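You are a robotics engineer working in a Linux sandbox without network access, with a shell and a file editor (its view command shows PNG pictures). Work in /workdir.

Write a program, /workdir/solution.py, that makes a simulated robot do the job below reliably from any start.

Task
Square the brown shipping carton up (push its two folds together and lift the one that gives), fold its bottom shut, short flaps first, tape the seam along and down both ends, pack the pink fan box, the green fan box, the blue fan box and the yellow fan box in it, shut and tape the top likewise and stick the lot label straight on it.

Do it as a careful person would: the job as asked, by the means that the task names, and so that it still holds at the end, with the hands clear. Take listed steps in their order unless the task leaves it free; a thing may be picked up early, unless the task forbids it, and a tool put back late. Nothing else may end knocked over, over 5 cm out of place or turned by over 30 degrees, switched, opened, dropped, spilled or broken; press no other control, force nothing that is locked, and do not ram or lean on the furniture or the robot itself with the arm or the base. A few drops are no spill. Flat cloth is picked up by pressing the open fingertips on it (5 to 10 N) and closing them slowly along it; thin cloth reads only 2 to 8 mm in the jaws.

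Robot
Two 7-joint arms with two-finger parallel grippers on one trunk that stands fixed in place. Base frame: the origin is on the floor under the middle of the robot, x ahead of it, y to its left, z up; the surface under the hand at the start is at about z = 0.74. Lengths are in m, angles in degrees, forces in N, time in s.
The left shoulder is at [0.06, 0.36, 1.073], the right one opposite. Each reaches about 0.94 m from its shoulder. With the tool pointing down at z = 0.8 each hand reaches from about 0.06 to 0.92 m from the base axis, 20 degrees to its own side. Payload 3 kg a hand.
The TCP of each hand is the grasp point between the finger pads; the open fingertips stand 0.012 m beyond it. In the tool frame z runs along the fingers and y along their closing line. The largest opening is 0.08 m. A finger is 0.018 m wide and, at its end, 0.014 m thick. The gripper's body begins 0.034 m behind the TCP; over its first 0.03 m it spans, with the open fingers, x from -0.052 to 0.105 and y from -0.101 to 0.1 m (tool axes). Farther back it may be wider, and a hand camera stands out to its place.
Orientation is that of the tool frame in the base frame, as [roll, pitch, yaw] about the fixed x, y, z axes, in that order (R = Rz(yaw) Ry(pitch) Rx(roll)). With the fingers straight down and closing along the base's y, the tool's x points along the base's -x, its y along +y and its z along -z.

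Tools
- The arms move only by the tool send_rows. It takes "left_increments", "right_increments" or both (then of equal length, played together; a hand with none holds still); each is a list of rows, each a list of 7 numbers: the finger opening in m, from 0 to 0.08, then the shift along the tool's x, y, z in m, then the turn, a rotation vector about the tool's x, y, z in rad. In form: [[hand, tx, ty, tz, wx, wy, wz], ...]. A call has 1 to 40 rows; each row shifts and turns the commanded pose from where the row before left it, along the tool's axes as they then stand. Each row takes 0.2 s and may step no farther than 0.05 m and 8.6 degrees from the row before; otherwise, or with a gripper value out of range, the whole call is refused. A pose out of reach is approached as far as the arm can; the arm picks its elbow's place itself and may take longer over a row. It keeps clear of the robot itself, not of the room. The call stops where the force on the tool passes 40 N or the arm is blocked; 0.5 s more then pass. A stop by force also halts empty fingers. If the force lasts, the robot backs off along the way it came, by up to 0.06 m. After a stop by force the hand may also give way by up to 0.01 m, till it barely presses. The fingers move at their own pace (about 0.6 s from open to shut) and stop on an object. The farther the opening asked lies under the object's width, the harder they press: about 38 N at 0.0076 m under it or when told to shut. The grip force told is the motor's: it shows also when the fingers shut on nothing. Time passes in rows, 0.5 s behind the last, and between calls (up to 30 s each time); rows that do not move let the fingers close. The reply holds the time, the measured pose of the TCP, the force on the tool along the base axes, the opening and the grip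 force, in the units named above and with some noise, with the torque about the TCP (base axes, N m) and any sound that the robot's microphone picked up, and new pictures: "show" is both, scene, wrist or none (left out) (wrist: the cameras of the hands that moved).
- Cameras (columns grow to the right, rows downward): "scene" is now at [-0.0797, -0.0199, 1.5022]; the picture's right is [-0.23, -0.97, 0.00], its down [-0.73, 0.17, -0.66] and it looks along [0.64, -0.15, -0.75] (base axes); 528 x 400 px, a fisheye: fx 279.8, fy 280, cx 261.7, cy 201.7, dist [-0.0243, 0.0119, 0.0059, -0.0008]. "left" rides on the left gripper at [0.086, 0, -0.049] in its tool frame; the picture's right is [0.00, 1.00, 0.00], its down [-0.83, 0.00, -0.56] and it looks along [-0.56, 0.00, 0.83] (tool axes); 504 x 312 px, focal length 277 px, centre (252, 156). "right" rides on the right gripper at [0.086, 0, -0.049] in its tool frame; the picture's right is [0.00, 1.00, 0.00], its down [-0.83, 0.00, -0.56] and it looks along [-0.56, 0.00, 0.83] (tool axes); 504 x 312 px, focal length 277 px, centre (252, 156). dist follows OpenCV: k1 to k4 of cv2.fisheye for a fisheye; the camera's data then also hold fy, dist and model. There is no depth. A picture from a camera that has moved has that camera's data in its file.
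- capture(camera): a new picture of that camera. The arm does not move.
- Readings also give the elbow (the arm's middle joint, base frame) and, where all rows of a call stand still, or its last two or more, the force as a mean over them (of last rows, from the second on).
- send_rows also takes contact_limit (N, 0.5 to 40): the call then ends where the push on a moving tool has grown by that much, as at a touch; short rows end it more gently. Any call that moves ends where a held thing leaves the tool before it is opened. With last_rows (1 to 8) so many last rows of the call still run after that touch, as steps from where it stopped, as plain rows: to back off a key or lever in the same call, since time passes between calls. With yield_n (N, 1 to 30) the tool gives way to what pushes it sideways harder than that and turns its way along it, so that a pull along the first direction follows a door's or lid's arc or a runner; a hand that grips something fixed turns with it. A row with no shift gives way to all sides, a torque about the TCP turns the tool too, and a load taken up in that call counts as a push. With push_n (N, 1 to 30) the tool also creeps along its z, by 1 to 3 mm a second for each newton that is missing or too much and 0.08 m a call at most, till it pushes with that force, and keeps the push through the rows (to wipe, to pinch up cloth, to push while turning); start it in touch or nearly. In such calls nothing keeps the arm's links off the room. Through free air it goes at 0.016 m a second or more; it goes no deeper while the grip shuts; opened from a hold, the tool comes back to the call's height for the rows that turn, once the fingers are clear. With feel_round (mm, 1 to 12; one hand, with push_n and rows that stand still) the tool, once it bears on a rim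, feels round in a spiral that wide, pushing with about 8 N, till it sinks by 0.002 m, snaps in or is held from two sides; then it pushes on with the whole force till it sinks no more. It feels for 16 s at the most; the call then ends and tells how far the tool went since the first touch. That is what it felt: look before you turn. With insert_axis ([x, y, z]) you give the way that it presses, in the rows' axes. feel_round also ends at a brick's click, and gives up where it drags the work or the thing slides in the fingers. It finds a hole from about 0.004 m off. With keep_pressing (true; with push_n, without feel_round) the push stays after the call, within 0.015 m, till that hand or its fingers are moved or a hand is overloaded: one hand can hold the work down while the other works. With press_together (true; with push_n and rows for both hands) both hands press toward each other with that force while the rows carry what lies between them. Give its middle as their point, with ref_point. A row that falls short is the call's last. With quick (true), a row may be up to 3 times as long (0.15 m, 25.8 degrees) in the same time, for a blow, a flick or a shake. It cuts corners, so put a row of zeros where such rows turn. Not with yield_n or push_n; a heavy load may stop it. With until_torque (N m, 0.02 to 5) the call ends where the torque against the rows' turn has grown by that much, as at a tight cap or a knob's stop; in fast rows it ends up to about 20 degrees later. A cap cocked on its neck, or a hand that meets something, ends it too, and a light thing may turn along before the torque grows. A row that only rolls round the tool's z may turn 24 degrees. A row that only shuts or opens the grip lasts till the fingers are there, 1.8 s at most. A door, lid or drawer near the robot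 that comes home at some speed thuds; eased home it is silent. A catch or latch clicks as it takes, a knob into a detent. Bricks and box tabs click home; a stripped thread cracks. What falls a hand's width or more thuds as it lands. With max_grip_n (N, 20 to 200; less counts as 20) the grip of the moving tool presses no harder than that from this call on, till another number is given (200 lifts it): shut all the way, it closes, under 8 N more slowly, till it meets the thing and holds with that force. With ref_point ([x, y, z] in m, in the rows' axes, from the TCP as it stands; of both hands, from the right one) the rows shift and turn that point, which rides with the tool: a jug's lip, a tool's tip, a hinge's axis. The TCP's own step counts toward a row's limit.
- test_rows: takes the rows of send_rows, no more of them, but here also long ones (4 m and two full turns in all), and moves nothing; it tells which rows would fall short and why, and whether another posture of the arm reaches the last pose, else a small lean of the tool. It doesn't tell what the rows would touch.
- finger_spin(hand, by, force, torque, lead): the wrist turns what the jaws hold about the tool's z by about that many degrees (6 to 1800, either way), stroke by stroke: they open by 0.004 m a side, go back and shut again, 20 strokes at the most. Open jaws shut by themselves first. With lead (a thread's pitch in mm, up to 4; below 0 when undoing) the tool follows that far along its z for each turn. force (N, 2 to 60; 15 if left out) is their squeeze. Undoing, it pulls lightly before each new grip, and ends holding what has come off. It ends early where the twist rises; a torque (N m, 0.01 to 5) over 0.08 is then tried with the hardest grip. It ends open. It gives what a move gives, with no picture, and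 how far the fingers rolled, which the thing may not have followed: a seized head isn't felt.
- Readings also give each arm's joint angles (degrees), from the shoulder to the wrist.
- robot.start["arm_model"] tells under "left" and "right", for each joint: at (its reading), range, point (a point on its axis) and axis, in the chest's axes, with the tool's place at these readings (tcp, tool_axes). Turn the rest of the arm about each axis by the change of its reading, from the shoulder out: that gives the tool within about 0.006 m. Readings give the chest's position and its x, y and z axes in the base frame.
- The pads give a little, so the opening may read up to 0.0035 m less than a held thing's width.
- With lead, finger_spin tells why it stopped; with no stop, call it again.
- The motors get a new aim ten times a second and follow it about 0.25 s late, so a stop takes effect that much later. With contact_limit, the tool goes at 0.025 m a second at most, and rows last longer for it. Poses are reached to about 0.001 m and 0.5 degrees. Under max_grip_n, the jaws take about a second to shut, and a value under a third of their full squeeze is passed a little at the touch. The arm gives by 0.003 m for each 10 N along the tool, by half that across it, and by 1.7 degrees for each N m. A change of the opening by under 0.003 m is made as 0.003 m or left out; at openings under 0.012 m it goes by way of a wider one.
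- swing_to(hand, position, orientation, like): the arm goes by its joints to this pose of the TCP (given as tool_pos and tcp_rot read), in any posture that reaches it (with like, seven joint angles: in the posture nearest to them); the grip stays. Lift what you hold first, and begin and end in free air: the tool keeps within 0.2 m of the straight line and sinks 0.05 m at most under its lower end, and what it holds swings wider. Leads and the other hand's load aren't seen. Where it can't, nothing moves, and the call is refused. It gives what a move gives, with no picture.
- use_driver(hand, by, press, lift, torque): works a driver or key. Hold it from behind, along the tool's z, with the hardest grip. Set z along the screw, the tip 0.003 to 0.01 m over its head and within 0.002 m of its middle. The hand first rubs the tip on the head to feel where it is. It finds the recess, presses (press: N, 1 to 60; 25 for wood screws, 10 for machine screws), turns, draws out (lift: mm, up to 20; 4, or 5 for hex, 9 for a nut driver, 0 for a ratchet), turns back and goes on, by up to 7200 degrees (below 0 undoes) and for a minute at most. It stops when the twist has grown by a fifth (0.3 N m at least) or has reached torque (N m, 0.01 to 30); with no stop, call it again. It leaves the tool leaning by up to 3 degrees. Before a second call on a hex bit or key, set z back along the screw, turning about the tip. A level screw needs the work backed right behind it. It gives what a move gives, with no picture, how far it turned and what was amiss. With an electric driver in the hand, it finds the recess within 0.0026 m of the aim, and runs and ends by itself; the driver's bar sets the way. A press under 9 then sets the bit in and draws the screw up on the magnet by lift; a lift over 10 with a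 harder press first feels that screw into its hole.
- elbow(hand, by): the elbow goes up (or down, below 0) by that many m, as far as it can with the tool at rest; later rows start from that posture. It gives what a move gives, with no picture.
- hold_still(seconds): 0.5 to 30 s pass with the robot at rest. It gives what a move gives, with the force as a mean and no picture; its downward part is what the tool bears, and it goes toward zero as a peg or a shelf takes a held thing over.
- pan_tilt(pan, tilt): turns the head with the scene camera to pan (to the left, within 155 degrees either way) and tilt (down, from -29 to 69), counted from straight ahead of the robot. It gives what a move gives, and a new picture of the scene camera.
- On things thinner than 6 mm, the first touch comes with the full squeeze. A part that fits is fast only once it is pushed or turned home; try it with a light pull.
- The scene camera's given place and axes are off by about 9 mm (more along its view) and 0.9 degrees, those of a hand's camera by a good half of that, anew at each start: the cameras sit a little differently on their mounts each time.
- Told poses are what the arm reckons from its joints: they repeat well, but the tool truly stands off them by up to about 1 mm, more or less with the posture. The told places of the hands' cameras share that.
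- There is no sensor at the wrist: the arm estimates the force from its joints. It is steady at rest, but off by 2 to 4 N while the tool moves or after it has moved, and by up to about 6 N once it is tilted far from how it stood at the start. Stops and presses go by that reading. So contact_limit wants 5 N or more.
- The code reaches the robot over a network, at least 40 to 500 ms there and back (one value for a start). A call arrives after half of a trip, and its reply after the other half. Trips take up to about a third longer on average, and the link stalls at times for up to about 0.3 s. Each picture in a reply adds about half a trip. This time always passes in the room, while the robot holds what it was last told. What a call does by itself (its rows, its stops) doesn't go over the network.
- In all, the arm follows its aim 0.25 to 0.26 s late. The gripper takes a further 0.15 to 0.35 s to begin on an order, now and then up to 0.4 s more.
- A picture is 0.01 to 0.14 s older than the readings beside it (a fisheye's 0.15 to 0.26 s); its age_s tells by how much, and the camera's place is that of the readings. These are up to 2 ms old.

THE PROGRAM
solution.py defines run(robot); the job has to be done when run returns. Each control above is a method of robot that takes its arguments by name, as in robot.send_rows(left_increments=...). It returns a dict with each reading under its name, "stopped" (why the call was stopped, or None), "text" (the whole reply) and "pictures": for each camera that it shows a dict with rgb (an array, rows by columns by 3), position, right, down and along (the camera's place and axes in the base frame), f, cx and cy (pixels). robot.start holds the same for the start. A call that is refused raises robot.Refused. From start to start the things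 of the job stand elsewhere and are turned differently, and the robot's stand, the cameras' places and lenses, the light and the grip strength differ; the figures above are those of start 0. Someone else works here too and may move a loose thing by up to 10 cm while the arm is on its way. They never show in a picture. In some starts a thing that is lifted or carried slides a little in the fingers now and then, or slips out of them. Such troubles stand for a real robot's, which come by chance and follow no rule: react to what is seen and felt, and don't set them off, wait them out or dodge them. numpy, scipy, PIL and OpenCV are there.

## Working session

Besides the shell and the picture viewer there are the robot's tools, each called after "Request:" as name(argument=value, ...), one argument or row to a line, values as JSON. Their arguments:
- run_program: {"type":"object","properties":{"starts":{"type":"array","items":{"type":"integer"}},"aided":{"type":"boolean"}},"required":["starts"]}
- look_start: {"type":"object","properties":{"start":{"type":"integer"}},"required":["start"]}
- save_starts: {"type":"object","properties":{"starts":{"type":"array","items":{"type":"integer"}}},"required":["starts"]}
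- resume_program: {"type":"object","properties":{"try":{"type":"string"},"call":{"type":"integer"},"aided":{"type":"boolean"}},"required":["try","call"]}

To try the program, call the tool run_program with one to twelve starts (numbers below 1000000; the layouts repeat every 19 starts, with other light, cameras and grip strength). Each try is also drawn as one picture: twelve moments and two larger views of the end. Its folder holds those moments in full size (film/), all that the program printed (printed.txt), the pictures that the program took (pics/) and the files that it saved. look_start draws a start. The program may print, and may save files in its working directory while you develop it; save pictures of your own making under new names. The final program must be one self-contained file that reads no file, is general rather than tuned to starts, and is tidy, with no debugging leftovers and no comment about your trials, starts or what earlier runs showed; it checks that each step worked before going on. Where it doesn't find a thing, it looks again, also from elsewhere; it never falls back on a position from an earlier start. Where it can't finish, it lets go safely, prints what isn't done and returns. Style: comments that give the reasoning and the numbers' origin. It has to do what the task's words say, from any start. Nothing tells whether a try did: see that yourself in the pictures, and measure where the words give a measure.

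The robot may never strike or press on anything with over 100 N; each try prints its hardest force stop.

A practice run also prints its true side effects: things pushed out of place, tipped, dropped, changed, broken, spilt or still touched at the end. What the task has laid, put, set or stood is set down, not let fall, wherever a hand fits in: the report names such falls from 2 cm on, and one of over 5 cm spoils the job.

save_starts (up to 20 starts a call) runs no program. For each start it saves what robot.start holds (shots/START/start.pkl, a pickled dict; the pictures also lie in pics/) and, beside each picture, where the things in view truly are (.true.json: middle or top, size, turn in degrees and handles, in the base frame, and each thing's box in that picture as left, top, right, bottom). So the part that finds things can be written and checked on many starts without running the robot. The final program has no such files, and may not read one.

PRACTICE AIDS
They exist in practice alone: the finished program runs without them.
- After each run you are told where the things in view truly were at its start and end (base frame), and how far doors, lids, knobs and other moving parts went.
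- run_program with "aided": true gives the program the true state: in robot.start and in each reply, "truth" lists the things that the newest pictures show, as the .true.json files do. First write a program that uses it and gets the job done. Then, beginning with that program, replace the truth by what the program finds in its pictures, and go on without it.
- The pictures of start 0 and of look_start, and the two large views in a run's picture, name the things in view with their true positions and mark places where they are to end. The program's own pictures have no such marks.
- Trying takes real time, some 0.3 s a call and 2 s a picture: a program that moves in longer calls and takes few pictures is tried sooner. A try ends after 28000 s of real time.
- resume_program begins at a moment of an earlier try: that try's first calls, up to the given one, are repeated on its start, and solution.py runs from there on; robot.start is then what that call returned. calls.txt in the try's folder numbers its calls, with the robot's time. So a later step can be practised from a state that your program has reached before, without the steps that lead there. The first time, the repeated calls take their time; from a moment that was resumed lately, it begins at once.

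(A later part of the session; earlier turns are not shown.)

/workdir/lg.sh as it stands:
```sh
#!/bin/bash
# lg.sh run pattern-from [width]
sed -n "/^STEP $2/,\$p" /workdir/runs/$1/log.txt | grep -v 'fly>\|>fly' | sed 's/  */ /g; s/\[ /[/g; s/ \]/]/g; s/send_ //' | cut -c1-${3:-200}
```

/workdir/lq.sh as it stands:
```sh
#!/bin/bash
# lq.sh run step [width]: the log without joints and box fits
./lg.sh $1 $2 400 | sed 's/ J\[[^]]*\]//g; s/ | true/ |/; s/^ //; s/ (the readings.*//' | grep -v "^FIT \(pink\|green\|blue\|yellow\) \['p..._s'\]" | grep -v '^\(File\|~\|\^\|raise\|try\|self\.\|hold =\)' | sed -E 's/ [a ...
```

```bash
cd /workdir && cat src/b_vision.py src/d_things.py
```

```text
# ---------------------------------------------------------------- pictures
# Hue, its tolerance and the least saturation of each colour, after the grey table has been made neutral.

COLOURS = {"card": (28, 10, 0.25), "gun": (15, 23, 0.62), "pink": (-18, 12, 0.2), "green": (139, 25, 0.18),
           "blue": (-152, 20, 0.22), "yellow": (49, 9, 0.33)}


def brightness_and_chroma(rgb):
    r, g, b = np.moveaxis(rgb, -1, 0)
    return (r + g + b) / 3, (r - (g + b) / 2) + 0.866j * (g - b)


class Camera:
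    """What is learned about a camera: its colour cast and how it really sits on its mount."""

    def __init__(self, name):
        self.cast = None
        self.error = np.zeros(6)  # shift (m) and rotation vector (rad), in the camera's own axes
        self.spread = np.repeat([0.009, 0.016] if name == "scene" else [0.005, 0.009], 3)


class Picture:
    def __init__(self, camera, data, spheres=()):
        self.camera, self.data = camera, data
        self.told_axes = Rotation.from_matrix(np.column_stack([data["right"], data["down"], data["along"]]))
        rgb = cv2.GaussianBlur(data["rgb"].astype(np.float32), (0, 0), 0.7)
        bright, chroma = brightness_and_chroma(rgb)
        grey = (abs(chroma) < 0.2 * bright) & (bright > 40) & (bright < 230)
        if camera.cast is None:
            camera.cast = np.median(rgb[grey] / bright[grey][:, None], 0)
        self.bright, self.chroma = brightness_and_chroma(rgb / camera.cast)
        self.clear = np.ones(bright.shape, np.uint8)
        self.hide(spheres)
        # Light and dark are judged against the table within the arms' reach.
        ahead = grid((0, 0, 0), np.arange(0.5, 0.76, 0.01), np.arange(-0.6, 0.26, 0.01), TABLE)
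        levels = self.sample(bright, ahead)[self.sample(grey * self.clear, ahead) > 0.99]
        self.grey_level = float(np.median(levels if len(levels) > 100 else bright))

    def pose(self):
        error = self.camera.error
        return (self.data["position"] + self.told_axes.apply(error[:3]),
                (self.told_axes * Rotation.from_rotvec(error[3:])).as_matrix())

    def project(self, points):
        position, R = self.pose()
        x, y, z = np.moveaxis((points - position) @ R, -1, 0)
        d = self.data
        if d.get("model") == "fisheye":
            radius = np.maximum(np.hypot(x, y), 1e-9)
            angle = np.arctan2(radius, z)
            scale = angle * np.polyval([*d["dist"][::-1], 1], angle ** 2) / radius
        else:
            scale = 1 / np.maximum(z, 0.005)
        return np.stack([d["cx"] + d["f"] * x * scale, d["cy"] + d.get("fy", d["f"]) * y * scale], -1)

    def hide(self, spheres):
        """Marks what the robot's spheres cover, with a seam of a quarter of their radius."""
        position, R = self.pose()
        circle = np.array([heading(a) for a in range(0, 360, 30)])
        for *centre, radius in spheres:
            sight = centre - position
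            if np.linalg.norm(sight) > 2 * radius and unit(sight) @ R[:, 2] > 0.3:
                rim = centre + (1.25 * radius + 0.003) * circle @ frame(unit(sight), Z + 0.3 * X).T
                cv2.fillConvexPoly(self.clear, np.int32(self.project(rim)), 0)

    def mask(self, colour):
        if colour in COLOURS:
            hue, tolerance, saturation = COLOURS[colour]
            turned = self.chroma * np.exp(-1j * math.radians(hue))
            return (abs(np.angle(turned, deg=True)) < tolerance) & (turned.real > saturation * self.bright + 2)
        low, high = {"dark": (0, 0.55), "table": (0.6, 1.4), "white": (1.5, 99)}[colour]
        level = self.bright / self.grey_level
        return (level > low) & (level < high) & (abs(self.chroma) < 0.2 * self.bright + 12 * (colour == "dark"))

    def signal(self, colour):
        """How much of a colour a pixel holds. It is linear in the pixel, so a blurred edge lies at half height."""
        if colour == "white":
            return self.bright
        hue, tolerance, _ = COLOURS[colour]
        turned = self.chroma * np.exp(-1j * math.radians(hue))
        off_hue = np.maximum(abs(turned.imag) - sind(tolerance) * turned.real, 0)
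        return np.maximum(turned.real - 4 * off_hue, 0)

    def silhouette(self, quads):
        rims = quads[:, :, None] + (np.roll(quads, -1, 1) - quads)[:, :, None] * np.arange(3)[:, None] / 3
        image = np.zeros(self.clear.shape, np.uint8)
        for rim in np.int32(np.round(self.project(rims.reshape(len(quads), -1, 3)) * 8)):
            cv2.fillPoly(image, [rim], 1, shift=3)
        return image

    def sample(self, image, points):
        return pixels(image, self.project(points))


def pixels(image, uv):
    flat = np.float32(uv).reshape(-1, uv.shape[-2], 2)
    return cv2.remap(np.float32(image), flat, None, cv2.INTER_LINEAR).reshape(uv.shape[:-1])


# ---------------------------------------------------------------- fitting shapes to pictures

class Thing:
    """A shape of known size: `shape(values)` gives its quads. The first three values are mostly its spot."""

    def __init__(self, colour, shape, values=(0, 0, 0), spread=(0.05, 0.05, 20)):
        self.colour, self.shape = colour, shape
        self.values, self.spread = np.array(values, float), np.array(spread, float)
        self.match, self.evidence = 0.0, 0

    @property
    def spot(self):
        return self.values[:3].copy()

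    def quads(self):
        return self.shape(self.values)


def outline(thing, picture, reach):
    """Looks for the thing's edge across its modelled outline, up to `reach` (m) to either side.

    Gives the number of outline points in view, and for those where an edge was found: their place in the model
    (corner, next corner, share of the way), the outward direction and the edge's pixel.
    """
    corners = thing.quads()
    first = np.arange(corners.size // 3)
    second = np.roll(first.reshape(-1, 4), -1, 1).ravel()
    silhouette, corners = picture.silhouette(corners), corners.reshape(-1, 3)
    _, once = np.unique(np.round(corners[first] + corners[second], 5), axis=0, return_index=True)
    counts = np.ceil(np.linalg.norm(corners[first] - corners[second], axis=1)[once] / 0.008).astype(int)
    first, second = np.repeat(first[once], counts), np.repeat(second[once], counts)
    share = np.concatenate([(np.arange(n) + 0.5) / n for n in counts if n])[:, None]
    points = corners[first] * (1 - share) + corners[second] * share
    uv = picture.project(points)
    along = picture.project(points + 0.01 * (corners[second] - corners[first])) - uv
    normal = along[:, ::-1] * [1, -1] / (np.linalg.norm(along, axis=1, keepdims=True) + 1e-9)
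    sides = pixels(silhouette, uv[:, None] + normal[:, None] * [[-1.8], [1.8]])
    normal *= np.sign(sides[:, :1] - sides[:, 1:])
    in_view = pixels(picture.clear, uv[:, None] + normal[:, None] * [[-4], [4]]).min(1) > 0.99
    keep = np.flatnonzero((abs(sides[:, 0] - sides[:, 1]) > 0.9) & in_view)
    if not len(keep):
        return 0, None
    span = max(2.0, reach * picture.data["f"] / np.linalg.norm(points[keep].mean(0) - picture.data["position"]))
    steps = np.arange(-math.ceil(span) - 3, math.ceil(span) + 3.1, 0.5)
    line = uv[keep, None] + normal[keep, None] * steps[:, None]
    profile = pixels(picture.signal(thing.colour), line)
    inside, outside = profile[:, :-12], profile[:, 12:]
    is_edge = ((pixels(picture.mask(thing.colour), line)[:, 2:-10] > 0.5) & (pixels(picture.clear, line)[:, 12:] > 0.99)
               & (outside < (0.75 if thing.colour == "white" else 0.4) * inside))
    strength = (profile[:, 4:-8] - profile[:, 8:-4]) * is_edge * (1 - 0.5 * (steps[6:-6] / steps[-1]) ** 2)
    best = strength.argmax(1)
    found = (strength.max(1) > 3) & (best > 0) & (best < strength.shape[1] - 1)
    # The edge is the centroid of the fall within 2.5 pixels of its steepest place.
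    window = best[:, None] + np.arange(1, 12)
    fall = np.maximum(-np.diff(np.take_along_axis(profile, window, 1)), 0) ** 2 + 1e-9
    offset = ((steps[window[:, :-1]] + 0.25) * fall).sum(1) / fall.sum(1)
    seen, keep = len(keep), keep[found]
    edge = uv[keep] + normal[keep] * offset[found, None]
    return seen, (first[keep], second[keep], share[keep], normal[keep], edge)


def fit(things, pictures, reaches=(0.02, 0.008, 0.004), cameras=()):
    """Moves the things, and the given cameras on their mounts, till the outlines lie on the pictures' edges.

    Afterwards a thing's `match` is the share of its outline in view that lies on an edge.
    """
    parts = [thing.values for thing in things] + [camera.error for camera in cameras]
    spread = np.concatenate([owner.spread for owner in (*things, *cameras)])
    expected = np.concatenate([thing.values for thing in things] + [np.zeros(6) for _ in cameras])

    def misses(thing, views):
        corners, result = thing.quads().reshape(-1, 3), [np.zeros(0)]
        for picture, (_, edges) in zip(pictures, views):
            if edges:
                first, second, share, normal, edge = edges
                uv = picture.project(corners[first] * (1 - share) + corners[second] * share)
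                result.append(((uv - edge) * normal).sum(1))
        return np.concatenate(result)

    def residuals(scaled, scale):
        values = expected + scaled * spread
        for part, new in zip(parts, np.split(values, np.cumsum([len(part) for part in parts])[:-1])):
            part[:] = new
        miss = np.concatenate([misses(thing, views) for thing, views in zip(things, outlines)])
        return np.concatenate([np.sign(miss) * np.sqrt(np.log1p((miss / scale) ** 2)) * scale, scaled])

    for reach in reaches:
        outlines = [[outline(thing, picture, reach) for picture in pictures] for thing in things]
        scale = max(0.7, 150 * reach)  # pixels beyond which an edge is taken for a stray one
        start = (np.concatenate(parts) - expected) / spread
        residuals(least_squares(residuals, start, args=(scale,), max_nfev=12, ftol=1e-4).x, scale)
    for thing, views in zip(things, outlines):
        # An edge counts within 1.7 pixels, or within 0.0015 m from close up.
        sharpness = max(picture.data["f"] / np.linalg.norm(thing.quads().mean((0, 1)) - picture.data["position"]) for picture in pictures)
        thing.evidence = int((abs(misses(thing, views)) < max(1.7, 0.0015 * sharpness)).sum())
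        thing.match = thing.evidence / max(1, sum(seen for seen, _ in views))


def search(thing, pictures, guesses, steps=(0.02, 0.02, 10), mask=None, within=1):
    """From the best of some guesses, climbs to the values whose silhouettes cover most of the thing's colour."""
    gains = [np.where(picture.mask(thing.colour) if mask is None else mask, 1, -0.6).astype(np.float32) * (picture.clear * within)
             for picture in pictures]

    def score(values):
        quads = thing.shape(values)
        return sum(cv2.sumElems(cv2.copyTo(gain, picture.silhouette(quads)))[0] for picture, gain in zip(pictures, gains))

    def completed(guess):
        return np.concatenate([guess, thing.values[len(guess):]])

    best = max((completed(guess) for guess in guesses), key=score)
    moves = np.array([step * move for step, move in zip(steps, np.eye(len(best))) if step])
    for size in (1, 0.5, 0.25):
        for _ in range(12):
            better = max([best, *(best + moves * size), *(best - moves * size)], key=score)
            if better is best:
                break
            best = better
    thing.values[:] = best


# ---------------------------------------------------------------- the things' shapes (measured sizes)

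TABLE_WIDTH = 1.24
HALF_LENGTH, HALF_WIDTH = 0.1238, 0.0885  # of the made-up carton, outside
HALF_WALL, FLAP, BOARD = 0.0505, 0.0865, 0.0035
FLAT_HALF_LENGTH, FLAT_HALF_WIDTH = 0.206, 0.1365
CREASE = 0.035  # the upper layer's middle crease lies this far from the flat carton's middle, towards e
BOX_HALF = np.array([0.065, 0.0225, 0.019])
BOX_COLOURS = ("pink", "green", "blue", "yellow")
LABEL_HALF, LABEL_Z = np.array([0.057, 0.038]), 0.815

FLAT_CARTON = np.concatenate([
    cuboid((-FLAT_HALF_LENGTH, -HALF_WALL, TABLE), (FLAT_HALF_LENGTH, HALF_WALL, TABLE + 0.009)),
    cuboid((-CREASE, -FLAT_HALF_WIDTH, TABLE), (0.202, FLAT_HALF_WIDTH, TABLE + BOARD)),
    cuboid((-0.202, -0.1335, TABLE + 0.004), (0.202, 0.1335, TABLE + 0.009)),
    cuboid((-0.202, -FLAT_HALF_WIDTH, TABLE + 0.0095), (CREASE, FLAT_HALF_WIDTH, TABLE + 0.013))])
FAN_BOX = cuboid(-BOX_HALF, BOX_HALF) + Z * (TABLE + BOX_HALF[2])
# The label's heading runs from its loose end to the back of the feeder.
LABEL = cuboid((*-LABEL_HALF, LABEL_Z), (*LABEL_HALF, LABEL_Z))[4:5]
FEEDER = cuboid((-0.028, -0.06, TABLE), (0.085, 0.06, LABEL_Z))
# The leaflet's board leans back from its foot.
LEAFLET = np.array([[(0, -0.21, TABLE), (0, 0.21, TABLE), (0.13, 0.21, 1.005), (0.13, -0.21, 1.005)]])
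# The gun (handle, roll and tape) lies on its side, heading from handle to nose; its frame's origin is GUN_Z high.
ROLL = np.array([0.036, 0.0105, 0])
GUN = np.concatenate([cuboid((-0.152, -0.0258, -0.015), (-0.0265, -0.0062, 0.015)), drum(*ROLL[:2], 0.054, -0.024, 0.024),
                      [[(0.084, 0.035, -0.024), (0.084, 0.035, 0.024), (0.131, -0.056, 0.024), (0.131, -0.056, -0.024)]]])
GUN_Z = 0.769


def lying(colour, quads, spot=(0, 0, 0)):
    return Thing(colour, lambda values: place(quads, values), spot)


def carried(colour, quads, pose, holding, values, spread):
    """A thing in a hand; `holding(values)` gives the hand's pose in the thing's own frame."""
    def shape(values):
        hand = holding(values)
        return (quads - hand.position) @ hand.R @ pose.R.T + pose.position

    return Thing(colour, shape, values, spread)


class Stance(NamedTuple):
    """How the made-up carton stands: on a long wall or not, the height of its middle, and if the lower end is shut."""
    on_wall: bool
    height: float
    shut: bool


TUBE, BOTTOM_UP = Stance(True, 0.8285, False), Stance(False, 0.8765, False)
ON_SIDE, UPRIGHT = Stance(True, 0.8285, True), Stance(False, 0.792, True)


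def carton_quads(stance, values):
    """Values: the spot, the walls' skew, and how far the upper flaps are folded in (left, near, right, far).

    On a long wall, the upper flaps point at the robot and a positive skew leans the top to the right.
    """
    skew, flaps, half = values[3], values[4:], Z * HALF_WALL
    corners = np.array([(u * HALF_LENGTH + v * HALF_WIDTH * sind(skew), v * HALF_WIDTH * cosd(skew), 0)
                        for u, v in ((1, -1), (1, 1), (-1, 1), (-1, -1))])
    quads = []
    for i, (a, b, angle) in enumerate(zip(corners, np.roll(corners, -1, 0), flaps)):
        quads.append([a - half, b - half, b + half, a + half])
        along = unit(b - a)
        for up, fold in ((Z, angle), (-Z, 90 * stance.shut)):
            hinge = up * (HALF_WALL + BOARD / 2 * sind(fold) - (0 if i % 2 else BOARD))
            p, q = a + hinge + along * BOARD, b + hinge - along * BOARD
            tip = FLAP * (up * cosd(fold) + np.array([-along[1], along[0], 0]) * sind(fold))
            quads.append([p, q, q + tip, p + tip])
    if stance.on_wall:
        return place(np.array(quads) @ rot(X, 90), values) + Z * (TABLE + HALF_WIDTH * cosd(skew))
    return place(quads, values) + Z * stance.height


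def made_up(stance, spot, flaps=(0, 0, 0, 0), skew=0):
    return Thing("card", lambda values: carton_quads(stance, values), (*spot, skew, *flaps), (0.05, 0.05, 20, 5, 8, 8, 8, 8))


# ---------------------------------------------------------------- finding them on the table

def find_table(picture):
    """The table's near left corner and its heading away from the robot.

    In front, the grey top ends in a dark band; on the left it ends where anything else begins.
    """
    top, dark = picture.mask("table") * picture.clear, (picture.bright < 0.5 * picture.grey_level) * picture.clear
    offsets = np.arange(0.15, 0.7, 0.002)

    def front(angle):
        points = grid((0, 0, angle), offsets, np.arange(-0.7, 0.3, 0.01), TABLE)
        both = picture.sample(top, points)[6:] * picture.sample(dark, points)[:-6]
        return np.convolve(both.sum(1), np.ones(5) / 5, "same")

    scores = {angle: front(angle) for angle in np.arange(-15, 15.1, 0.5)}
    angle = max(scores, key=lambda a: scores[a].max())
    if scores[angle].max() < 20:
        raise Trouble("the table's edge was not found")
    near = offsets[scores[angle].argmax() + 3]
    share = picture.sample(top, grid((0, 0, angle), near + np.arange(0.03, 0.4, 0.01), offsets, TABLE)).mean(0)
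    left = offsets[np.cumsum(share - 0.3).argmax()]
    return np.array([*place([near, left, 0], (0, 0, angle))[:2], angle])


def find(thing, picture, table, area, height, headings, depth=0.6):
    """Searches the table for a thing, starting at each patch of its colour that has about its `area` (m^2)."""
    cell = 0.004
    along, across = np.arange(0, depth, cell), np.arange(-TABLE_WIDTH, -0.005, cell)
    top = grid(table, along, across, TABLE)
    on_table = np.zeros_like(picture.clear)
    cv2.fillPoly(on_table, [np.int32(picture.project(np.concatenate([top[0], top[:, -1], top[-1, ::-1], top[::-1, 0]])))], 1)
    points = grid(table, along, across, height)
    patches = np.uint8(picture.sample(picture.mask(thing.colour) * picture.clear * on_table, points) > 0.5)
    patches = cv2.morphologyEx(patches, cv2.MORPH_CLOSE, np.ones((3, 3), np.uint8))
    count, labels, stats, _ = cv2.connectedComponentsWithStats(patches)
    middles = [points[labels == i].mean(0)[:2] for i in range(1, count) if stats[i, cv2.CC_STAT_AREA] * cell ** 2 > 0.2 * area]
    if not middles:
        raise Trouble(f"nothing {thing.colour} was found on the table")
    search(thing, [picture], [(*middle, angle) for middle in middles for angle in headings], within=on_table)
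    return thing


def find_box(colour, picture, table):
    return find(lying(colour, FAN_BOX), picture, table, 0.008, 0.77, range(0, 180, 20))


def find_gun(picture, table):
    """The roll alone does not tell the heading, so the search starts all round it."""
    gun = find(lying("gun", GUN + Z * GUN_Z), picture, table, 0.012, GUN_Z, range(0, 360, 30))
    roll = place(ROLL, gun.spot)
    search(gun, [picture], [(*(roll - rot(Z, a) @ ROLL)[:2], a) for a in range(0, 360, 6)], steps=(0.01, 0.01, 4))
    gun.values[2] = wrap(gun.values[2])
    return gun


def find_label(picture, table):
    """The white label is told from other white things by the dark feeder that it lies on."""
    inner = np.array([*place([0.05, -0.03, 0], table)[:2], table[2]])
    feeder = find(lying("dark", FEEDER), picture, inner, 0.012, 0.79, range(0, 360, 30), depth=0.5)
    label = lying("white", LABEL)
    middle = place([0.03, 0, 0], feeder.spot)
    near = np.zeros_like(picture.clear)
    cv2.fillConvexPoly(near, np.int32(picture.project(middle + Z * LABEL_Z + [heading(a) * 0.11 for a in range(0, 360, 20)])), 1)
    guesses = [(middle[0] + dx, middle[1], angle) for dx in (-0.03, 0) for angle in range(-90, 90, 12)]
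    search(label, [picture], guesses, steps=(0.01, 0.01, 8), within=near)
    label.values[2] = wrap(label.values[2], 180)  # a feeder offers the loose end to the worker
    return label


def find_leaflet(picture, table):
    leaflet = lying("white", LEAFLET)
    board = cv2.morphologyEx(np.uint8(picture.mask("white")), cv2.MORPH_CLOSE, np.ones((11, 11), np.uint8))
    guesses = grid(table, np.arange(0.3, 0.6, 0.05), np.arange(-1.1, -0.1, 0.06), 0).reshape(-1, 3) + [0, 0, table[2]]
    search(leaflet, [picture], guesses, steps=(0.02, 0.02, 4), mask=board)
    return leaflet


def find_flat_carton(picture, table):
    return find(lying("card", FLAT_CARTON), picture, table, 0.11, 0.75, range(0, 180, 15), depth=0.45)


def crease_side(spot, pictures):
    """+1 if the dark crease on top of the flat carton lies on the side of its heading, else -1."""
    contrast = {1: 0.0, -1: 0.0}
    for picture, side in itertools.product(pictures, contrast):
        points = grid(spot, side * CREASE + np.arange(-0.014, 0.0141, 0.001), np.arange(-0.12, 0.12, 0.005), 0.753)
        seen = picture.sample(picture.clear * picture.mask("card"), points[[0, -1]]).min(0) > 0.9
        if seen.sum() > 10:
            profile = picture.sample(picture.bright, points)[:, seen].mean(1)
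            contrast[side] += 1 - profile.min() / np.median(profile)
    return max(contrast, key=contrast.get)


def is_taped(spot, top, pictures):
    """Whether tape lies along the seam and 0.03 down both ends. Its colour is 1.9 times as saturated as the card's.

    A highlight can bleach it in one picture, so each place counts with the picture that shows it best.
    """
    middle, e, f = axes(spot, top)
    places = [(middle + e * along, Z) for along in np.linspace(-0.11, 0.11, 9)]
    places += [(middle + side * e * HALF_LENGTH - Z * depth, side * e) for side in (1, -1) for depth in (0.012, 0.03)]

    def contrast(point, normal, picture):
        points = point + f * np.array([[-0.008], [0.008], [-0.055], [0.055]])
        if unit(picture.data["position"] - point) @ normal < 0.2 or picture.sample(picture.clear, points).min() < 1:
            return 0
        saturation = picture.sample(abs(picture.chroma) / (picture.bright + 1), points)
        return saturation[:2].min() / saturation[2:].mean()

    return all(max(contrast(*where, picture) for picture in pictures) > 1.3 for where in places)
```

```bash
cd /workdir && cat src/f_plan.py
```

```text
# ---------------------------------------------------------------- planning where to work
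# A `block` (spot, low corner, high corner) is something to keep clear of. A trial gives a score: 1 or more is at ease,
# 0 or less is impossible.

ROOM, MARGIN = 0.012, 8  # distance from things and from a joint's limit that count as at ease


def feeder_blocks(label):
    return [(label, (-0.028, -0.062, TABLE), (0.087, 0.062, LABEL_Z)), (label, (*-LABEL_HALF, 0.808), (*LABEL_HALF, LABEL_Z))]


def leaflet_blocks(leaflet):
    return [(leaflet, (0.026 * i, -0.21, TABLE), (0.2, 0.21, TABLE + 0.053 * (i + 1))) for i in range(5)]


def gun_blocks(gun):
    return [(gun, (-0.153, -0.028, TABLE), (0, -0.004, 0.785)), (gun, (-0.02, -0.045, TABLE), (0.092, 0.066, 0.798)),
            (gun, (0.06, -0.064, TABLE), (0.156, 0.02, 0.798))]


def box_block(box):
    return box, (*-BOX_HALF[:2], TABLE), (*BOX_HALF[:2], TABLE + 2 * BOX_HALF[2])


def carton_block(spot, stance, top=None):
    if stance is None:
        return spot, (-FLAT_HALF_LENGTH, -FLAT_HALF_WIDTH, TABLE), (FLAT_HALF_LENGTH, FLAT_HALF_WIDTH, TABLE + 0.013)
    half_width = HALF_WALL + FLAP if stance.on_wall else HALF_WIDTH
    top = top or stance.height + (HALF_WIDTH if stance.on_wall else HALF_WALL + FLAP)
    return spot, (-HALF_LENGTH, -half_width, TABLE), (HALF_LENGTH, half_width, top)


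def gap(spheres, blocks):
    least = 1.0
    for spot, low, high in blocks:
        local = (spheres[:, :3] - [spot[0], spot[1], 0]) @ rot(Z, spot[2])
        beyond = np.maximum(low - local, local - high)
        least = min(least, (np.linalg.norm(np.maximum(beyond, 0), axis=1) + np.minimum(beyond.max(1), 0) - spheres[:, 3]).min())
    return least


def rims(quads):
    """Points along the edges of quads, as spheres without size."""
    points = quads[:, :, None] + (np.roll(quads, -1, 1) - quads)[:, :, None] * np.arange(8)[:, None] / 8
    return np.pad(points.reshape(-1, 3), ((0, 0), (0, 1)))


def filled(use):
    """The spheres that a use of space fills, and the ease of reaching it. A use is (hand, pose) or spheres."""
    if isinstance(use, np.ndarray):
        return use, 1
    hand, pose = use
    joints, margin = posture(hand, pose.position, pose.R)
    spheres = hand_spheres(pose.position, pose.R, 0.08 if pose.opening is None else pose.opening)
    return spheres if joints is None else np.concatenate([spheres, arm_spheres(hand, joints)]), margin / MARGIN


def trials(uses, blocks, room=ROOM):
    for use in uses:
        spheres, ease = filled(use)
        yield min(ease, gap(spheres, blocks) / room)


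class NoRoom(Trouble):
    """No candidate passes its trials."""


def best_of(candidates, tried, what, least=0.0):
    """The first candidate that is at ease in all its trials, or else the one whose worst trial is best."""
    best, best_score = None, least
    for candidate in candidates:
        score = 1
        for trial in tried(candidate):
            score = min(score, trial)
            if score <= best_score:
                break
        else:
            best, best_score = candidate, score
            if score == 1:
                break
    if best is None:
        raise NoRoom(f"there is no room for {what}")
    return best


def depth_on(table, point):
    """How far a point lies inside the table's front and left edges."""
    ahead, left, _ = (np.append(point[:2], 0) - axes(table)[0]) @ rot(Z, table[2])
    return min(ahead, -left)


def turn_uses(turn, start, goal, tilt):
    first, last = turn_grips(turn, start, goal)
    for hand, side in SIDE.items():
        for half in (0.118, 0.145):
            yield hand, at_end(side, last, goal[2], 0, half, tilt)
            yield hand, at_end(side, first, start[2], -90, half)
        yield hand, at_end(side, np.append(last[:2], CLEAR_Z), goal[2], 0, 0.19)
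        yield hand, at_end(side, np.append(first[:2], CLEAR_Z), start[2], -90, 0.19)
    for stance, spot in ((turn.before, start), (turn.after, goal)):
        yield rims(made_up(stance, spot).quads())


def work_uses(work):
    """The outermost poses of all that is done at the work spot, but for the label."""
    for side in (-1, 1):
        yield "left", inside(work, 0.783, side * 0.027, roll=side * 13, opening=0.066)
        yield "left", inside(work, 0.88, side * 0.014, roll=side * 13, opening=0.066)
    yield "left", inside(work, 1.0, 0)
    for turn, following in zip(TURNS[::-1], TURNS[-2::-1]):
        yield from turn_uses(turn, landing(following, work), landing(turn, work), turn.tilt)
    for hand, side in SIDE.items():
        yield hand, at_corner(side, work, 0.024, -0.008, 0.023, -43, 0.02)
        yield hand, at_corner(side, work, 0.024, 0.004, 0.045, -7, 0.064, True)
        yield hand, at_corner(side, work, -0.015, 0.05, 0.023, -25)
        yield hand, on_short_flap(side, work, -0.02, 0.17)
        for stance in LEVELS:
            yield hand, on_long_flap(side, work, stance, 0, off=0.02).moved(Z * 0.1)
            yield hand, on_long_flap(side, work, stance, 84, 0.047)
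    for stance in LEVELS:
        for pose in (holding(work, stance, -0.014), holding(work, stance, -0.014, 0.02), standing_by(work, stance)):
            yield "left", pose
        for pose in gun_approach(work, stance, NOMINAL_HOLD):
            yield "right", pose
        for key in ((0.124, 0.012, -80), (-0.112, 0.012, -38), (-0.226, -RIGHT_LEG, -38)):
            yield "right", rolling(work, stance, NOMINAL_HOLD, *key)


def nose_use(work):
    """The gun's nose where the top tape begins."""
    middle, e, _ = axes(work, LEVELS[UPRIGHT][2] - LEFT_LEG)
    return np.array([(*(middle + e * 0.17 + Z * 0.02), 0.04), (*(middle + e * 0.22 + Z * 0.1), 0.056)])


def flat_rims(spot):
    return rims(place(FLAT_CARTON[[5, 17]], spot))


def squaring_uses(spot, work):
    yield flat_rims(spot)
    for (hand, side), key in itertools.product(SIDE.items(), ((RAISED, 0.002), (0, -0.008))):
        yield hand, raising(side, spot, *key)
    yield "right", leaning_over(spot, 135)
    tube = shifted(spot, lower_wall(RAISED))
    yield from turn_uses(TURNS[0], tube, work, TURNS[0].tilt)
    yield rims(made_up(TUBE, shifted(tube, 0.075), skew=-45).quads())


def spots_near(spot, table, depths, lefts, headings, per_degree):
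    """Spots at some depths on the table, the nearest to a wished one first."""
    spots = [np.array([table[0] + depth - (y - table[1]) * math.tan(math.radians(table[2])), y, angle])
             for depth in depths for y in lefts for angle in headings]
    return sorted(spots, key=lambda other: np.linalg.norm((other - spot) * [1, 1, per_degree]))


def plan_work(table, label, blocks):
    """Where the carton is folded, packed and taped. Turned a little to the right, both arms reach round it best."""
    def tried(work):
        yield (depth_on(table, work) - 0.089) / 0.02
        yield gap(nose_use(work), feeder_blocks(label)) / ROOM
        yield from trials(work_uses(work), blocks)

    spots = spots_near((0.52, -0.2, 70), table, np.arange(0.11, 0.22, 0.02), np.arange(-0.26, -0.03, 0.02), range(65, 91, 5), 0.005)
    return best_of(spots, tried, "the work")


def drag_points(start, goal, share):
    """Where the two hands press on a carton that is dragged; they pass side by side half way."""
    spot = start + (goal - start) * share
    across = heading(80 + (goal[2] - start[2]) * (share - 0.5)) * 0.09
    return {hand: axes(spot)[0] + side * across for hand, side in SIDE.items()}


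def plan_drag(start, goal, table, blocks):
    """The spots through which the flat carton is dragged: straight, or by way of one where it has room to turn."""
    leeway = min(ROOM, gap(flat_rims(start), blocks) - 0.002)

    def tried(way):
        for a, b in zip(way, way[1:]):
            for share in np.linspace(0.1, 1, 10):
                yield (gap(flat_rims(a + (b - a) * share), blocks) - leeway) / 0.002 + 1
                yield min(depth_on(table, point) for point in drag_points(a, b, share).values()) / 0.03

    turning = [shifted((*start[:2], 0), x, y, start[2]) for x in np.arange(-0.16, 0.1, 0.02) for y in np.arange(-0.1, 0.11, 0.02)]
    turning.sort(key=lambda via: np.linalg.norm((via - start)[:2]) + np.linalg.norm((via - goal)[:2]))
    return best_of([[start, goal]] + [[start, via, goal] for via in turning], tried, "dragging the carton")


def plan_squaring(flat, work, table, blocks):
    """The spot nearest to the flat carton at which it can be squared up and then taken between the hands."""
    def tried(spot):
        yield (depth_on(table, spot) - 0.08) / 0.02
        yield from trials(squaring_uses(spot, work), blocks)

    spots = spots_near(flat, table, np.arange(0.1, 0.26, 0.02), np.arange(-0.36, 0, 0.02), range(65, 101, 5), 0.002)
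    return best_of([flat, *spots] if 65 <= flat[2] <= 100 else spots, tried, "squaring the carton")


def plan_labelling(carton, label, table, blocks):
    """The spot nearest to the shut carton at which it leaves the hand room to come at the label."""
    def tried(spot):
        yield (depth_on(table, spot) - 0.085) / 0.02
        yield gap(rims(made_up(UPRIGHT, spot, (90,) * 4).quads()), blocks) / ROOM
        yield from trials([("left", peeling(label, pulled, 0.04)) for pulled in (-0.035, 0)], [carton_block(spot, UPRIGHT, 0.845)])
        yield from trials([("left", laying(spot, 0.042, 0.18)), ("left", laying(spot, 0.032, 0.035)),
                           ("left", laying(spot, 0.09, 0.04)), ("right", dabbing(spot, -0.052, 0))], blocks)

    spots = spots_near(carton, table, np.arange(0.105, 0.24, 0.02), np.arange(-0.44, 0.2, 0.02), [carton[2]], 0)
    return best_of([carton, *spots], tried, "labelling the carton")


def grip_trials(box, grip, blocks):
    pose = on_box(box, grip)
    yield from trials([("left", pose), ("left", pose.raised(0.92))], blocks + [box_block(box)], 0.008)
    yield gap(rims(place(FAN_BOX, box) + Z * 0.05), blocks) / 0.002  # it may lie under the label


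def plan_grip(box, grips, blocks):
    return best_of(grips, lambda grip: grip_trials(box, grip, blocks), "the fingers at a fan box", least=0.45)


def plan_slide(box, table, blocks):
    """For a box that the fingers cannot get round: a fingertip's pose on it, and a shift that brings it into the open."""
    leeway = min(0.004, gap(rims(place(FAN_BOX, box)), blocks) - 0.002)

    def tried(shift):
        for share in (1, 0.25, 0.5, 0.75):
            yield (gap(rims(place(FAN_BOX, box + shift * share)), blocks) - leeway) / 0.002 + 1
        yield min(depth_on(table, corner) for corner in place(FAN_BOX[4], box + shift)) / 0.02
        yield max(min(grip_trials(box + shift, grip, blocks)) for grip in OTHER_GRIPS[:8])

    shift = best_of([heading(a) * way for way in (0.03, 0.05, 0.07, 0.1) for a in range(0, 360, 20)], tried, "sliding a fan box")
    poses = [tip_at(np.append(box[:2], 0.775), down(yaw, lean), 0.0) for lean in (0, 15) for yaw in range(0, 360, 30)]
    return best_of(poses, lambda pose: trials([("left", pose), ("left", pose.moved(shift))], blocks, 0.008), "a finger on a fan box"), shift


def plan_box_place(box, grip, taken, table, blocks):
    """A place for a box that is clear of the spheres `taken` and where it can be picked up for packing."""
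    def tried(spot):
        yield min(depth_on(table, corner) for corner in place(FAN_BOX[4], spot)) / 0.02
        yield gap(taken, [box_block(spot)]) / 0.03
        yield gap(rims(place(FAN_BOX, spot)), blocks) / 0.045
        yield from grip_trials(spot, grip, blocks)
        yield from grip_trials(spot, PACKING_GRIPS[grip[0] // 180], blocks)

    spots = [np.array([x, y, angle + grip[0]]) for x in np.arange(0.36, 0.82, 0.03) for y in np.arange(-0.1, 0.5, 0.03)
             for angle in (0, 90, -90, 180)]
    spots.sort(key=lambda spot: np.linalg.norm((spot - box)[:2]) + 0.0005 * abs(wrap(spot[2] - box[2])))
    return best_of(spots, tried, "a box")
```

```bash
cd /workdir && for r in 068_start4 068_start9 068_start3 068_start0; do echo == $r; ./lq.sh $r 1 220 | grep -n "raise_fold\|LETGO" | head -14; done; echo; cat x1.py; cat runs/070_start3/log.txt | cut -c1-200 | sed 's/ J\[[^]]*\]//g' | head -40
```

```text
== 068_start4
20:160.0 raise_fold:1552 L [0.515 0.059 0.754] F[1 2 0] o0.040 R [0.517 -0.385 0.754] F[0 -1 1] o0.040 
21:162.8 raise_fold:1555 L [0.516 0.05 0.754] F[-3 25 4] o0.040 R [0.517 -0.377 0.754] F[0 -25 1] o0.040 
22:171.7 raise_fold:1558 L [0.516 -0.033 0.755] F[0 7 -3] o0.040 R [0.517 -0.376 0.899] F[1 -4 2] o0.040 
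23:174.9 raise_fold:1558 L [0.516 -0.064 0.756] F[0 5 -2] o0.040 R [0.517 -0.374 0.912] F[0 -4 0] o0.040 STOP stopped in row 12 (right hand): the force on the tool passed its limit at 40 N
24:LETGO .Trouble: a move ended early (stopped in row 12 (right hand): the force on the tool passed its limit at 40 N
31:214.8 raise_fold:1552 L [0.516 -0.033 0.753] F[0 4 0] o0.040 R [0.503 -0.464 0.811] F[0 -1 -1] o0.040 
32:217.1 raise_fold:1555 L [0.516 -0.039 0.754] F[-5 20 2] o0.040 R [0.503 -0.456 0.814] F[-2 -16 4] o0.040 
33:225.9 raise_fold:1558 L [0.513 -0.138 0.756] F[1 11 -2] o0.040 R [0.505 -0.439 0.918] F[-4 -12 24] o0.040 
34:230.0 raise_fold:1558 L [0.513 -0.111 0.756] F[0 4 -4] o0.040 R [0.505 -0.374 0.912] F[0 -2 3] o0.040 
35:234.1 raise_fold:1559 L [0.517 0.017 1.007] F[0 2 -3] o0.040 
36:239.2 raise_fold:1560 R [0.507 -0.285 0.871] F[1 0 1] o0.040 
37:246.1 hold_ raise_fold:1561 L [0.517 0.017 1.007] F[0 2 -2] o0.040 R [0.507 -0.286 0.871] F[1 0 0] o0.040 
38:254.2 raise_fold:1562 R [0.503 -0.449 0.951] F[1 1 -2] o0.040 
60:LETGO <run_path>.Trouble: a move ended early (left hand out of reach, approached as far as the arm can) ['fold_long_flaps:1637', 'move:517']
== 068_start9
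23:172.4 raise_fold:1552 L [0.596 -0.001 0.754] F[0 -1 0] o0.040 R [0.57 -0.442 0.754] F[0 0 1] o0.040 
24:175.1 raise_fold:1555 L [0.597 -0.008 0.754] F[0 20 3] o0.040 R [0.57 -0.434 0.754] F[-1 -21 1] o0.040 
25:183.9 raise_fold:1558 L [0.591 -0.092 0.755] F[0 4 -3] o0.040 R [0.571 -0.432 0.899] F[-1 -5 3] o0.040 
26:187.3 raise_fold:1558 L [0.589 -0.121 0.757] F[-1 0 -1] o0.040 R [0.571 -0.428 0.91] F[0 -2 1] o0.040 STOP stopped in row 13 (right hand): the force on the tool passed its limit at 40 N
27:LETGO .Trouble: a move ended early (stopped in row 13 (right hand): the force on the tool passed its limit at 40 N
34:224.6 raise_fold:1552 L [0.593 -0.089 0.754] F[1 1 0] o0.040 R [0.569 -0.521 0.809] F[0 -1 1] o0.040 
35:226.8 raise_fold:1555 L [0.593 -0.097 0.754] F[0 15 3] o0.040 R [0.569 -0.513 0.811] F[-2 -14 4] o0.040 
36:235.6 raise_fold:1558 L [0.588 -0.196 0.756] F[-2 9 -2] o0.040 R [0.57 -0.496 0.913] F[-2 -8 11] o0.040 
37:239.6 raise_fold:1558 L [0.589 -0.17 0.757] F[-1 1 -2] o0.040 R [0.574 -0.431 0.911] F[0 -4 1] o0.040 
38:243.6 raise_fold:1559 L [0.595 -0.041 1.006] F[0 -3 -2] o0.040 
39:248.6 raise_fold:1560 R [0.579 -0.344 0.872] F[1 -3 2] o0.040 
40:255.4 hold_ raise_fold:1561 L [0.594 -0.041 1.006] F[0 -3 -2] o0.040 R [0.579 -0.344 0.871] F[0 -3 2] o0.040 
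41:263.4 raise_fold:1562 R [0.569 -0.506 0.952] F[0 -2 -1] o0.040 
55:LETGO <run_path>.Trouble: the carton has been moved ['fold_short_flaps:1604', 'confirm:1400']
== 068_start3
16:140.7 raise_fold:1552 L [0.504 0.024 0.753] F[-1 1 4] o0.040 R [0.481 -0.417 0.754] F[-1 -1 -1] o0.040 
17:143.2 raise_fold:1555 L [0.505 0.017 0.753] F[1 24 7] o0.040 R [0.48 -0.409 0.754] F[-2 -26 -3] o0.040 
18:152.1 raise_fold:1558 L [0.501 -0.06 0.755] F[0 2 2] o0.040 R [0.482 -0.408 0.894] F[2 -2 1] o0.040 STOP stopped in row 40 (left hand): the force on the tool passed its limit at 40 N
19:LETGO .Trouble: a move ended early (stopped in row 40 (left hand): the force on the tool passed its limit at 40 N
26:LETGO <run_path>.Trouble: the carton has been moved ['square_up:1535', 'raise_fold:1551', 'confirm:1400']
33:LETGO <run_path>.Trouble: the carton has been moved ['square_up:1535', 'raise_fold:1551', 'confirm:1400']
40:255.2 raise_fold:1552 L [0.442 0.012 0.754] F[1 2 0] o0.040 R [0.477 -0.424 0.798] F[1 0 0] o0.040 
41:257.5 raise_fold:1555 L [0.442 0.004 0.753] F[-2 17 3] o0.040 R [0.476 -0.416 0.8] F[0 -18 5] o0.040 
42:266.3 raise_fold:1558 L [0.451 -0.1 0.755] F[0 7 -2] o0.040 R [0.476 -0.409 0.91] F[3 -7 12] o0.040 
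43:270.9 raise_fold:1558 L [0.448 -0.072 0.756] F[1 4 -1] o0.040 R [0.47 -0.336 0.91] F[0 -1 1] o0.040 
44:274.9 raise_fold:1559 L [0.438 0.056 1.007] F[1 1 -1] o0.040 
45:279.9 raise_fold:1560 R [0.463 -0.248 0.871] F[1 0 3] o0.040 
46:286.7 hold_ raise_fold:1561 L [0.438 0.055 1.007] F[1 1 -1] o0.040 R [0.463 -0.248 0.871] F[1 0 3] o0.040 
47:294.7 raise_fold:1562 R [0.475 -0.41 0.951] F[2 0 1] o0.040 
== 068_start0
27:142.7 raise_fold:1552 L [0.496 -0.161 0.754] F[-1 0 2] o0.040 R [0.516 -0.603 0.754] F[1 0 -1] o0.040 
28:145.2 raise_fold:1555 L [0.498 -0.169 0.754] F[-6 23 9] o0.040 R [0.514 -0.595 0.755] F[-1 -21 0] o0.040 
29:153.8 raise_fold:1558 L [0.501 -0.252 0.755] F[1 2 -1] o0.040 R [0.516 -0.593 0.898] F[0 -3 -1] o0.040 
30:156.9 raise_fold:1558 L [0.502 -0.283 0.758] F[-1 0 1] o0.040 R [0.516 -0.59 0.909] F[0 -2 -1] o0.040 STOP stopped in row 12 (right hand): the force on the tool passed its limit at 40 N
31:LETGO .Trouble: a move ended early (stopped in row 12 (right hand): the force on the tool passed its limit at 40 N
38:190.2 raise_fold:1552 L [0.502 -0.25 0.754] F[0 0 2] o0.040 R [0.521 -0.686 0.798] F[0 1 2] o0.040 
39:192.4 raise_fold:1555 L [0.504 -0.259 0.753] F[-5 16 7] o0.040 R [0.521 -0.678 0.801] F[-3 -13 2] o0.040 
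40:201.1 raise_fold:1558 L [0.508 -0.364 0.756] F[-3 3 1] o0.040 R [0.522 -0.669 0.908] F[-1 -5 6] o0.040 
41:205.6 raise_fold:1558 L [0.507 -0.334 0.756] F[-2 2 0] o0.040 R [0.518 -0.597 0.91] F[0 -3 -1] o0.040 
42:209.5 raise_fold:1559 L [0.5 -0.206 1.007] F[-1 0 1] o0.040 
43:214.3 raise_fold:1560 R [0.514 -0.509 0.87] F[-1 -1 0] o0.040 
44:221.0 hold_ raise_fold:1561 L [0.501 -0.206 1.007] F[-2 0 0] o0.040 R [0.514 -0.509 0.87] F[-1 -1 -1] o0.040 
45:228.8 raise_fold:1562 R [0.522 -0.671 0.95] F[0 0 -2] o0.040 
46:LETGO <run_path>.Trouble: the left arm cannot reach [0.52 -0.31 1.15] ['square_up:1535', 'raise_fold:1563', 'measure:1381']

def exp(job):
    rig=job.rig; flat=np.array([0.5075,-0.1961,86.72])
    for h,s in SIDE.items(): rig.aim[h]=rig.aim[h].opened(0.04)
    def folds(*keys): return both(raising, *[(flat, *key) for key in keys])
    rig.move(**folds((0,0.009)),step=0.002)
    way = ((4, 0.009), (10, 0.009), (15, 0.006), (25, 0.004), (40, 0.003), (45,0.0025),(50, 0.002), (54,0.002),(57,0.002),(60, 0.002),(63,0.002),(66,0.002),(69,0.002), (72, 0.002),(76, 0), (82, 0), (86,0),(90, 0),(96,0), (102, 0))
    for k in way:
        try: rig.move(**folds(k),step=0.004)
        except Trouble as e: LOG('T',e)
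        if k[0] in (40,60,72,82,90,102):
            rig.picture('scene'); LOG(k,[x['now'] for n,x in _T.items() if 'left wall' in n],[(rig.pose(h).position-rig.aim[h].position).round(4) for h in HANDS])
STEP 0
  143.2 send_ run>exp:1983 L [0.506 0.018 0.753] F[ 1 23  5] o0.040 R [ 0.48  -0.408  0.754] F[ -2 -24  -2] o0.040  
  144.5 send_ run>exp:1986 L [0.506 0.018 0.753] F[ 2 24  5] o0.040 R [ 0.48  -0.408  0.76 ] F[ -2 -25  -3] o0.040  
  146.3 send_ run>exp:1986 L [0.505 0.016 0.753] F[ 2 26  6] o0.040 R [ 0.48  -0.408  0.779] F[ -3 -22  -1] o0.040  
  147.9 send_ run>exp:1986 L [0.505 0.013 0.753] F[ 1 18  4] o0.040 R [ 0.48  -0.408  0.792] F[ -1 -16  -1] o0.040  
  150.1 send_ run>exp:1986 L [0.504 0.003 0.753] F[ 0 13  5] o0.040 R [ 0.48  -0.408  0.82 ] F[ 0 -9  1] o0.040  
  152.8 send_ run>exp:1986 L [ 0.503 -0.021  0.753] F[ 1 12  4] o0.040 R [ 0.48  -0.408  0.858] F[ 1 -6  2] o0.040  
(40, 0.003) [41.9] [array([ 0.0005,  0.0045, -0.0006]), array([-0.0001, -0.0019,  0.0011])]
  154.7 send_ run>exp:1986 L [ 0.502 -0.031  0.753] F[2 8 3] o0.040 R [ 0.48  -0.409  0.869] F[-1 -4  1] o0.040  
  156.1 send_ run>exp:1986 L [ 0.501 -0.042  0.754] F[1 5 1] o0.040 R [ 0.48  -0.408  0.88 ] F[ 1 -3  2] o0.040  
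  157.5 send_ run>exp:1986 L [ 0.501 -0.05   0.754] F[2 7 2] o0.040 R [ 0.48  -0.408  0.888] F[ 1 -2  2] o0.040  
  158.7 send_ run>exp:1986 L [ 0.501 -0.058  0.755] F[0 5 2] o0.040 R [ 0.48  -0.407  0.893] F[ 1 -2  1] o0.040  
  159.8 send_ run>exp:1986 L [ 0.5   -0.065  0.755] F[0 4 1] o0.040 R [ 0.48  -0.407  0.898] F[ 2 -3  1] o0.040  
(60, 0.002) [63.3] [array([-0.0002,  0.0013, -0.0007]), array([-0.0003,  0.0001,  0.0003])]
  161.4 send_ run>exp:1986 L [ 0.5   -0.073  0.755] F[1 6 0] o0.040 R [ 0.48  -0.407  0.902] F[ 1 -5  1] o0.040  
  162.6 send_ run>exp:1986 L [ 0.499 -0.081  0.755] F[-1  6  2] o0.040 R [ 0.48  -0.407  0.907] F[ 1 -1  1] o0.040  
  163.8 send_ run>exp:1986 L [ 0.499 -0.09   0.755] F[2 4 0] o0.040 R [ 0.48  -0.406  0.91 ] F[ 0 -2  2] o0.040  
  165.2 send_ run>exp:1986 L [ 0.498 -0.097  0.755] F[ 2  4 -2] o0.040 R [ 0.48  -0.406  0.914] F[ 0 -2  2] o0.040  
(72, 0.002) [75.4] [array([ 0.0002,  0.0009, -0.0008]), array([-0.0001,  0.0001,  0.    ])]
  167.0 send_ run>exp:1986 L [ 0.498 -0.095  0.755] F[ 0  4 -1] o0.040 R [ 0.481 -0.404  0.908] F[ 0 -5  9] o0.040  
  168.8 send_ run>exp:1986 L [ 0.499 -0.091  0.755] F[ 2 11 -1] o0.040 R [ 0.481 -0.388  0.912] F[ 1 -5  7] o0.040  
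(82, 0) [82.7] [array([ 0.0011,  0.0037, -0.0009]), array([-0.0003, -0.0019,  0.0022])]
  170.6 send_ run>exp:1986 L [ 0.499 -0.086  0.755] F[1 8 0] o0.040 R [ 0.482 -0.376  0.913] F[ 0 -6  5] o0.040  
  172.0 send_ run>exp:1986 L [ 0.5   -0.082  0.755] F[ 1  5 -2] o0.040 R [ 0.483 -0.363  0.914] F[ 0 -4  2] o0.040  
(90, 0) [92.6] [array([ 0.0006,  0.0012, -0.0009]), array([-0.    , -0.0005,  0.0013])]
  174.2 send_ run>exp:1986 L [ 0.499 -0.074  0.755] F[ 1  3 -1] o0.040 R [ 0.483 -0.346  0.913] F[ 1 -2  0] o0.040  
  176.1 send_ run>exp:1986 L [ 0.5   -0.066  0.756] F[ 2  3 -1] o0.040 R [ 0.485 -0.328  0.911] F[ 0 -2  0] o0.040  
(102, 0) [104.1] [array([-0.0004,  0.0003, -0.0005]), array([ 0.    , -0.001 , -0.0003])]
```

```bash
cd /workdir && cat off.py && grep -h -B1 "LETGO.*moved" runs/068_start*/log.txt | cut -c1-260; grep -h -A3 "LETGO" runs/068_start3/log.txt | head -3 | cut -c1-200; ls runs | tail -12
```

```text
from S import *
import pickle,glob,json
np.set_printoptions(precision=4, suppress=True, linewidth=200)
def start_pics(s):
    st=pickle.load(open(f'/workdir/shots/{s}/start.pkl','rb'))
    sp=np.concatenate([arm_spheres(h,st[h+'_joint angles']) for h in HANDS]+[hand_spheres(np.array(st[h+'_tool_pos']),down(0),0.08) for h in HANDS])
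    return {n:Picture(Camera(n),d,sp) for n,d in st['pictures'].items()}
def run_pics(d,cams=None,sel='*'):
    cams=cams or {n:Camera(n) for n in('scene','left','right')}; out=[]
    for f in sorted(glob.glob(f'{d}/p{sel}_*.pkl')):
        k=pickle.load(open(f,'rb')); sp=np.concatenate([arm_spheres(h,k['joints'][h]) for h in HANDS]+[hand_spheres(*k['pose'][h]) for h in HANDS])
        p=Picture(cams[k['name']],k['data'],sp); p.k=k; p.tag=f.split('/')[-1][:-4]; t=k['truth'] or []
        p.truth={x['name']:x for x in (t['things'] if isinstance(t,dict) else t)}; out.append(p)
    return out,cams
def draw(p,things,sc=2,extra=(),crop=None,edges=True):
    im=cv2.resize(p.data['rgb'][:,:,::-1],None,fx=sc,fy=sc,interpolation=cv2.INTER_CUBIC)
    cl=cv2.resize(p.clear,None,fx=sc,fy=sc,interpolation=cv2.INTER_NEAREST); im[cl==0]=im[cl==0]*0.6
    T=lambda uv:np.int32(((uv+0.5)*sc-0.5)*8)
    for t in things:
        for q in t.quads():
            r=(q[:,None]+(np.roll(q,-1,0)-q)[:,None]*np.arange(4)[:,None]/4).reshape(-1,3); cv2.polylines(im,[T(p.project(r))],True,(255,255,0),1,cv2.LINE_AA,3)
        if edges and t.colour!='dark':
            n,E=outline(t,p,0.006)
            if E:
                for uv in E[4]: cv2.circle(im,tuple(int(v) for v in T(uv)),8,(0,0,255),-1,cv2.LINE_AA,3)
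    for P in extra: cv2.polylines(im,[T(p.project(P))],False,(0,255,0),1,cv2.LINE_AA,3)
    if crop: im=im[int(crop[1]*sc):int(crop[3]*sc),int(crop[0]*sc):int(crop[2]*sc)]
    cv2.putText(im,getattr(p,'tag',''),(3,14),0,0.5,(0,255,255),1)
    return im
def mont(ims,cols,out='/workdir/v/a.png'):
    H=max(i.shape[0] for i in ims);W=max(i.shape[1] for i in ims); rows=-(-len(ims)//cols); M=np.zeros((rows*H,cols*W,3),np.uint8)
    for k,i in enumerate(ims): M[k//cols*H:k//cols*H+i.shape[0],k%cols*W:k%cols*W+i.shape[1]]=i
    cv2.imwrite(out,M)
def load(run,*nums):
    """pictures by number, with the cameras as they were known then"""
    out=[]
    for n in nums:
        f=glob.glob(f'/workdir/runs/{run}/p{n:03d}_*.pkl')[0]; k=pickle.load(open(f,'rb'))
        c=Camera(k['name']); c.cast,c.error=k['cams'][k['name']]
        sp=np.concatenate([arm_spheres(h,k['joints'][h]) for h in HANDS]+[hand_spheres(*k['pose'][h]) for h in HANDS])
        p=Picture(c,k['data'],sp); p.k=k; p.tag=f.split('/')[-1][:-4]; t=k['truth'] or []
        p.truth={x['name']:x for x in (t['things'] if isinstance(t,dict) else t)}; out.append(p)
    return out
FIT card ['p018_s', 'p019_l', 'p020_r'] [ 0.471  -0.2231 93.1112 69.3727 -5.3599  2.7066  7.9841  6.5645] m0.78 n136 | true [0.467, -0.129, 0.742] -85.0 0 bbf=-0.2 btf=-0.7 bw=163.5 fbf=0.8 ftf=0.0 lbf=0.1 ltf=0.4 lw=16.4 rbf=1.0 rtf=0.5 rw=16.4
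LETGO <run_path>.Trouble: the carton has been moved ['square_up:1535', 'raise_fold:1551', 'confirm:1400']
--
FIT card ['p024_s', 'p025_l', 'p026_r'] [ 0.4721 -0.2228 93.7909 69.5734 -4.7247  2.3726  6.4341  5.0904] m0.75 n132 | true [0.467, -0.129, 0.742] -85.0 0 bbf=-0.2 btf=-0.7 bw=163.5 fbf=0.8 ftf=0.0 lbf=0.1 ltf=0.4 lw=16.4 rbf=1.0 rtf=0.5 rw=16.4
LETGO <run_path>.Trouble: the carton has been moved ['square_up:1535', 'raise_fold:1551', 'confirm:1400']
--
FIT card ['p039_s', 'p040_l', 'p041_r'] [ 0.5282 -0.1983 85.4839  3.4115 -0.0048 -0.2026  1.2948 -3.7907] m0.76 n249 | true [0.447, -0.185, 0.876] -100.0 90 bbf=0.0 btf=0.3 bw=90.8 fbf=0.1 ftf=0.0 lbf=0.0 ltf=0.0 lw=89.2 rbf=-0.0 rtf=0.3 rw=89.2
LETGO <run_path>.Trouble: the carton has been moved ['fold_short_flaps:1604', 'confirm:1400']
LETGO run_path>.Trouble: a move ended early (stopped in row 40 (left hand): the force on the tool passed its limit at 40 N (the readings are from after the stop); the commanded pose is now the measure
  153.7 send_ attempt>let_go:1312 L [ 0.501 -0.053  0.793] F[ 1  2 -2] o0.040 J[ 27  34  15 120   8  18 -62]  
  156.1 send_ let_go>rise:1284 L [ 0.501 -0.053  1.101] F[1 1 0] o0.040 J[ 22   4  18 112  11  56 -58] thud 
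063_start3
063_start9
064_start4
065_start4
066_start4
067_start4
068_start0
068_start3
068_start4
068_start9
069_start3
070_start3
```

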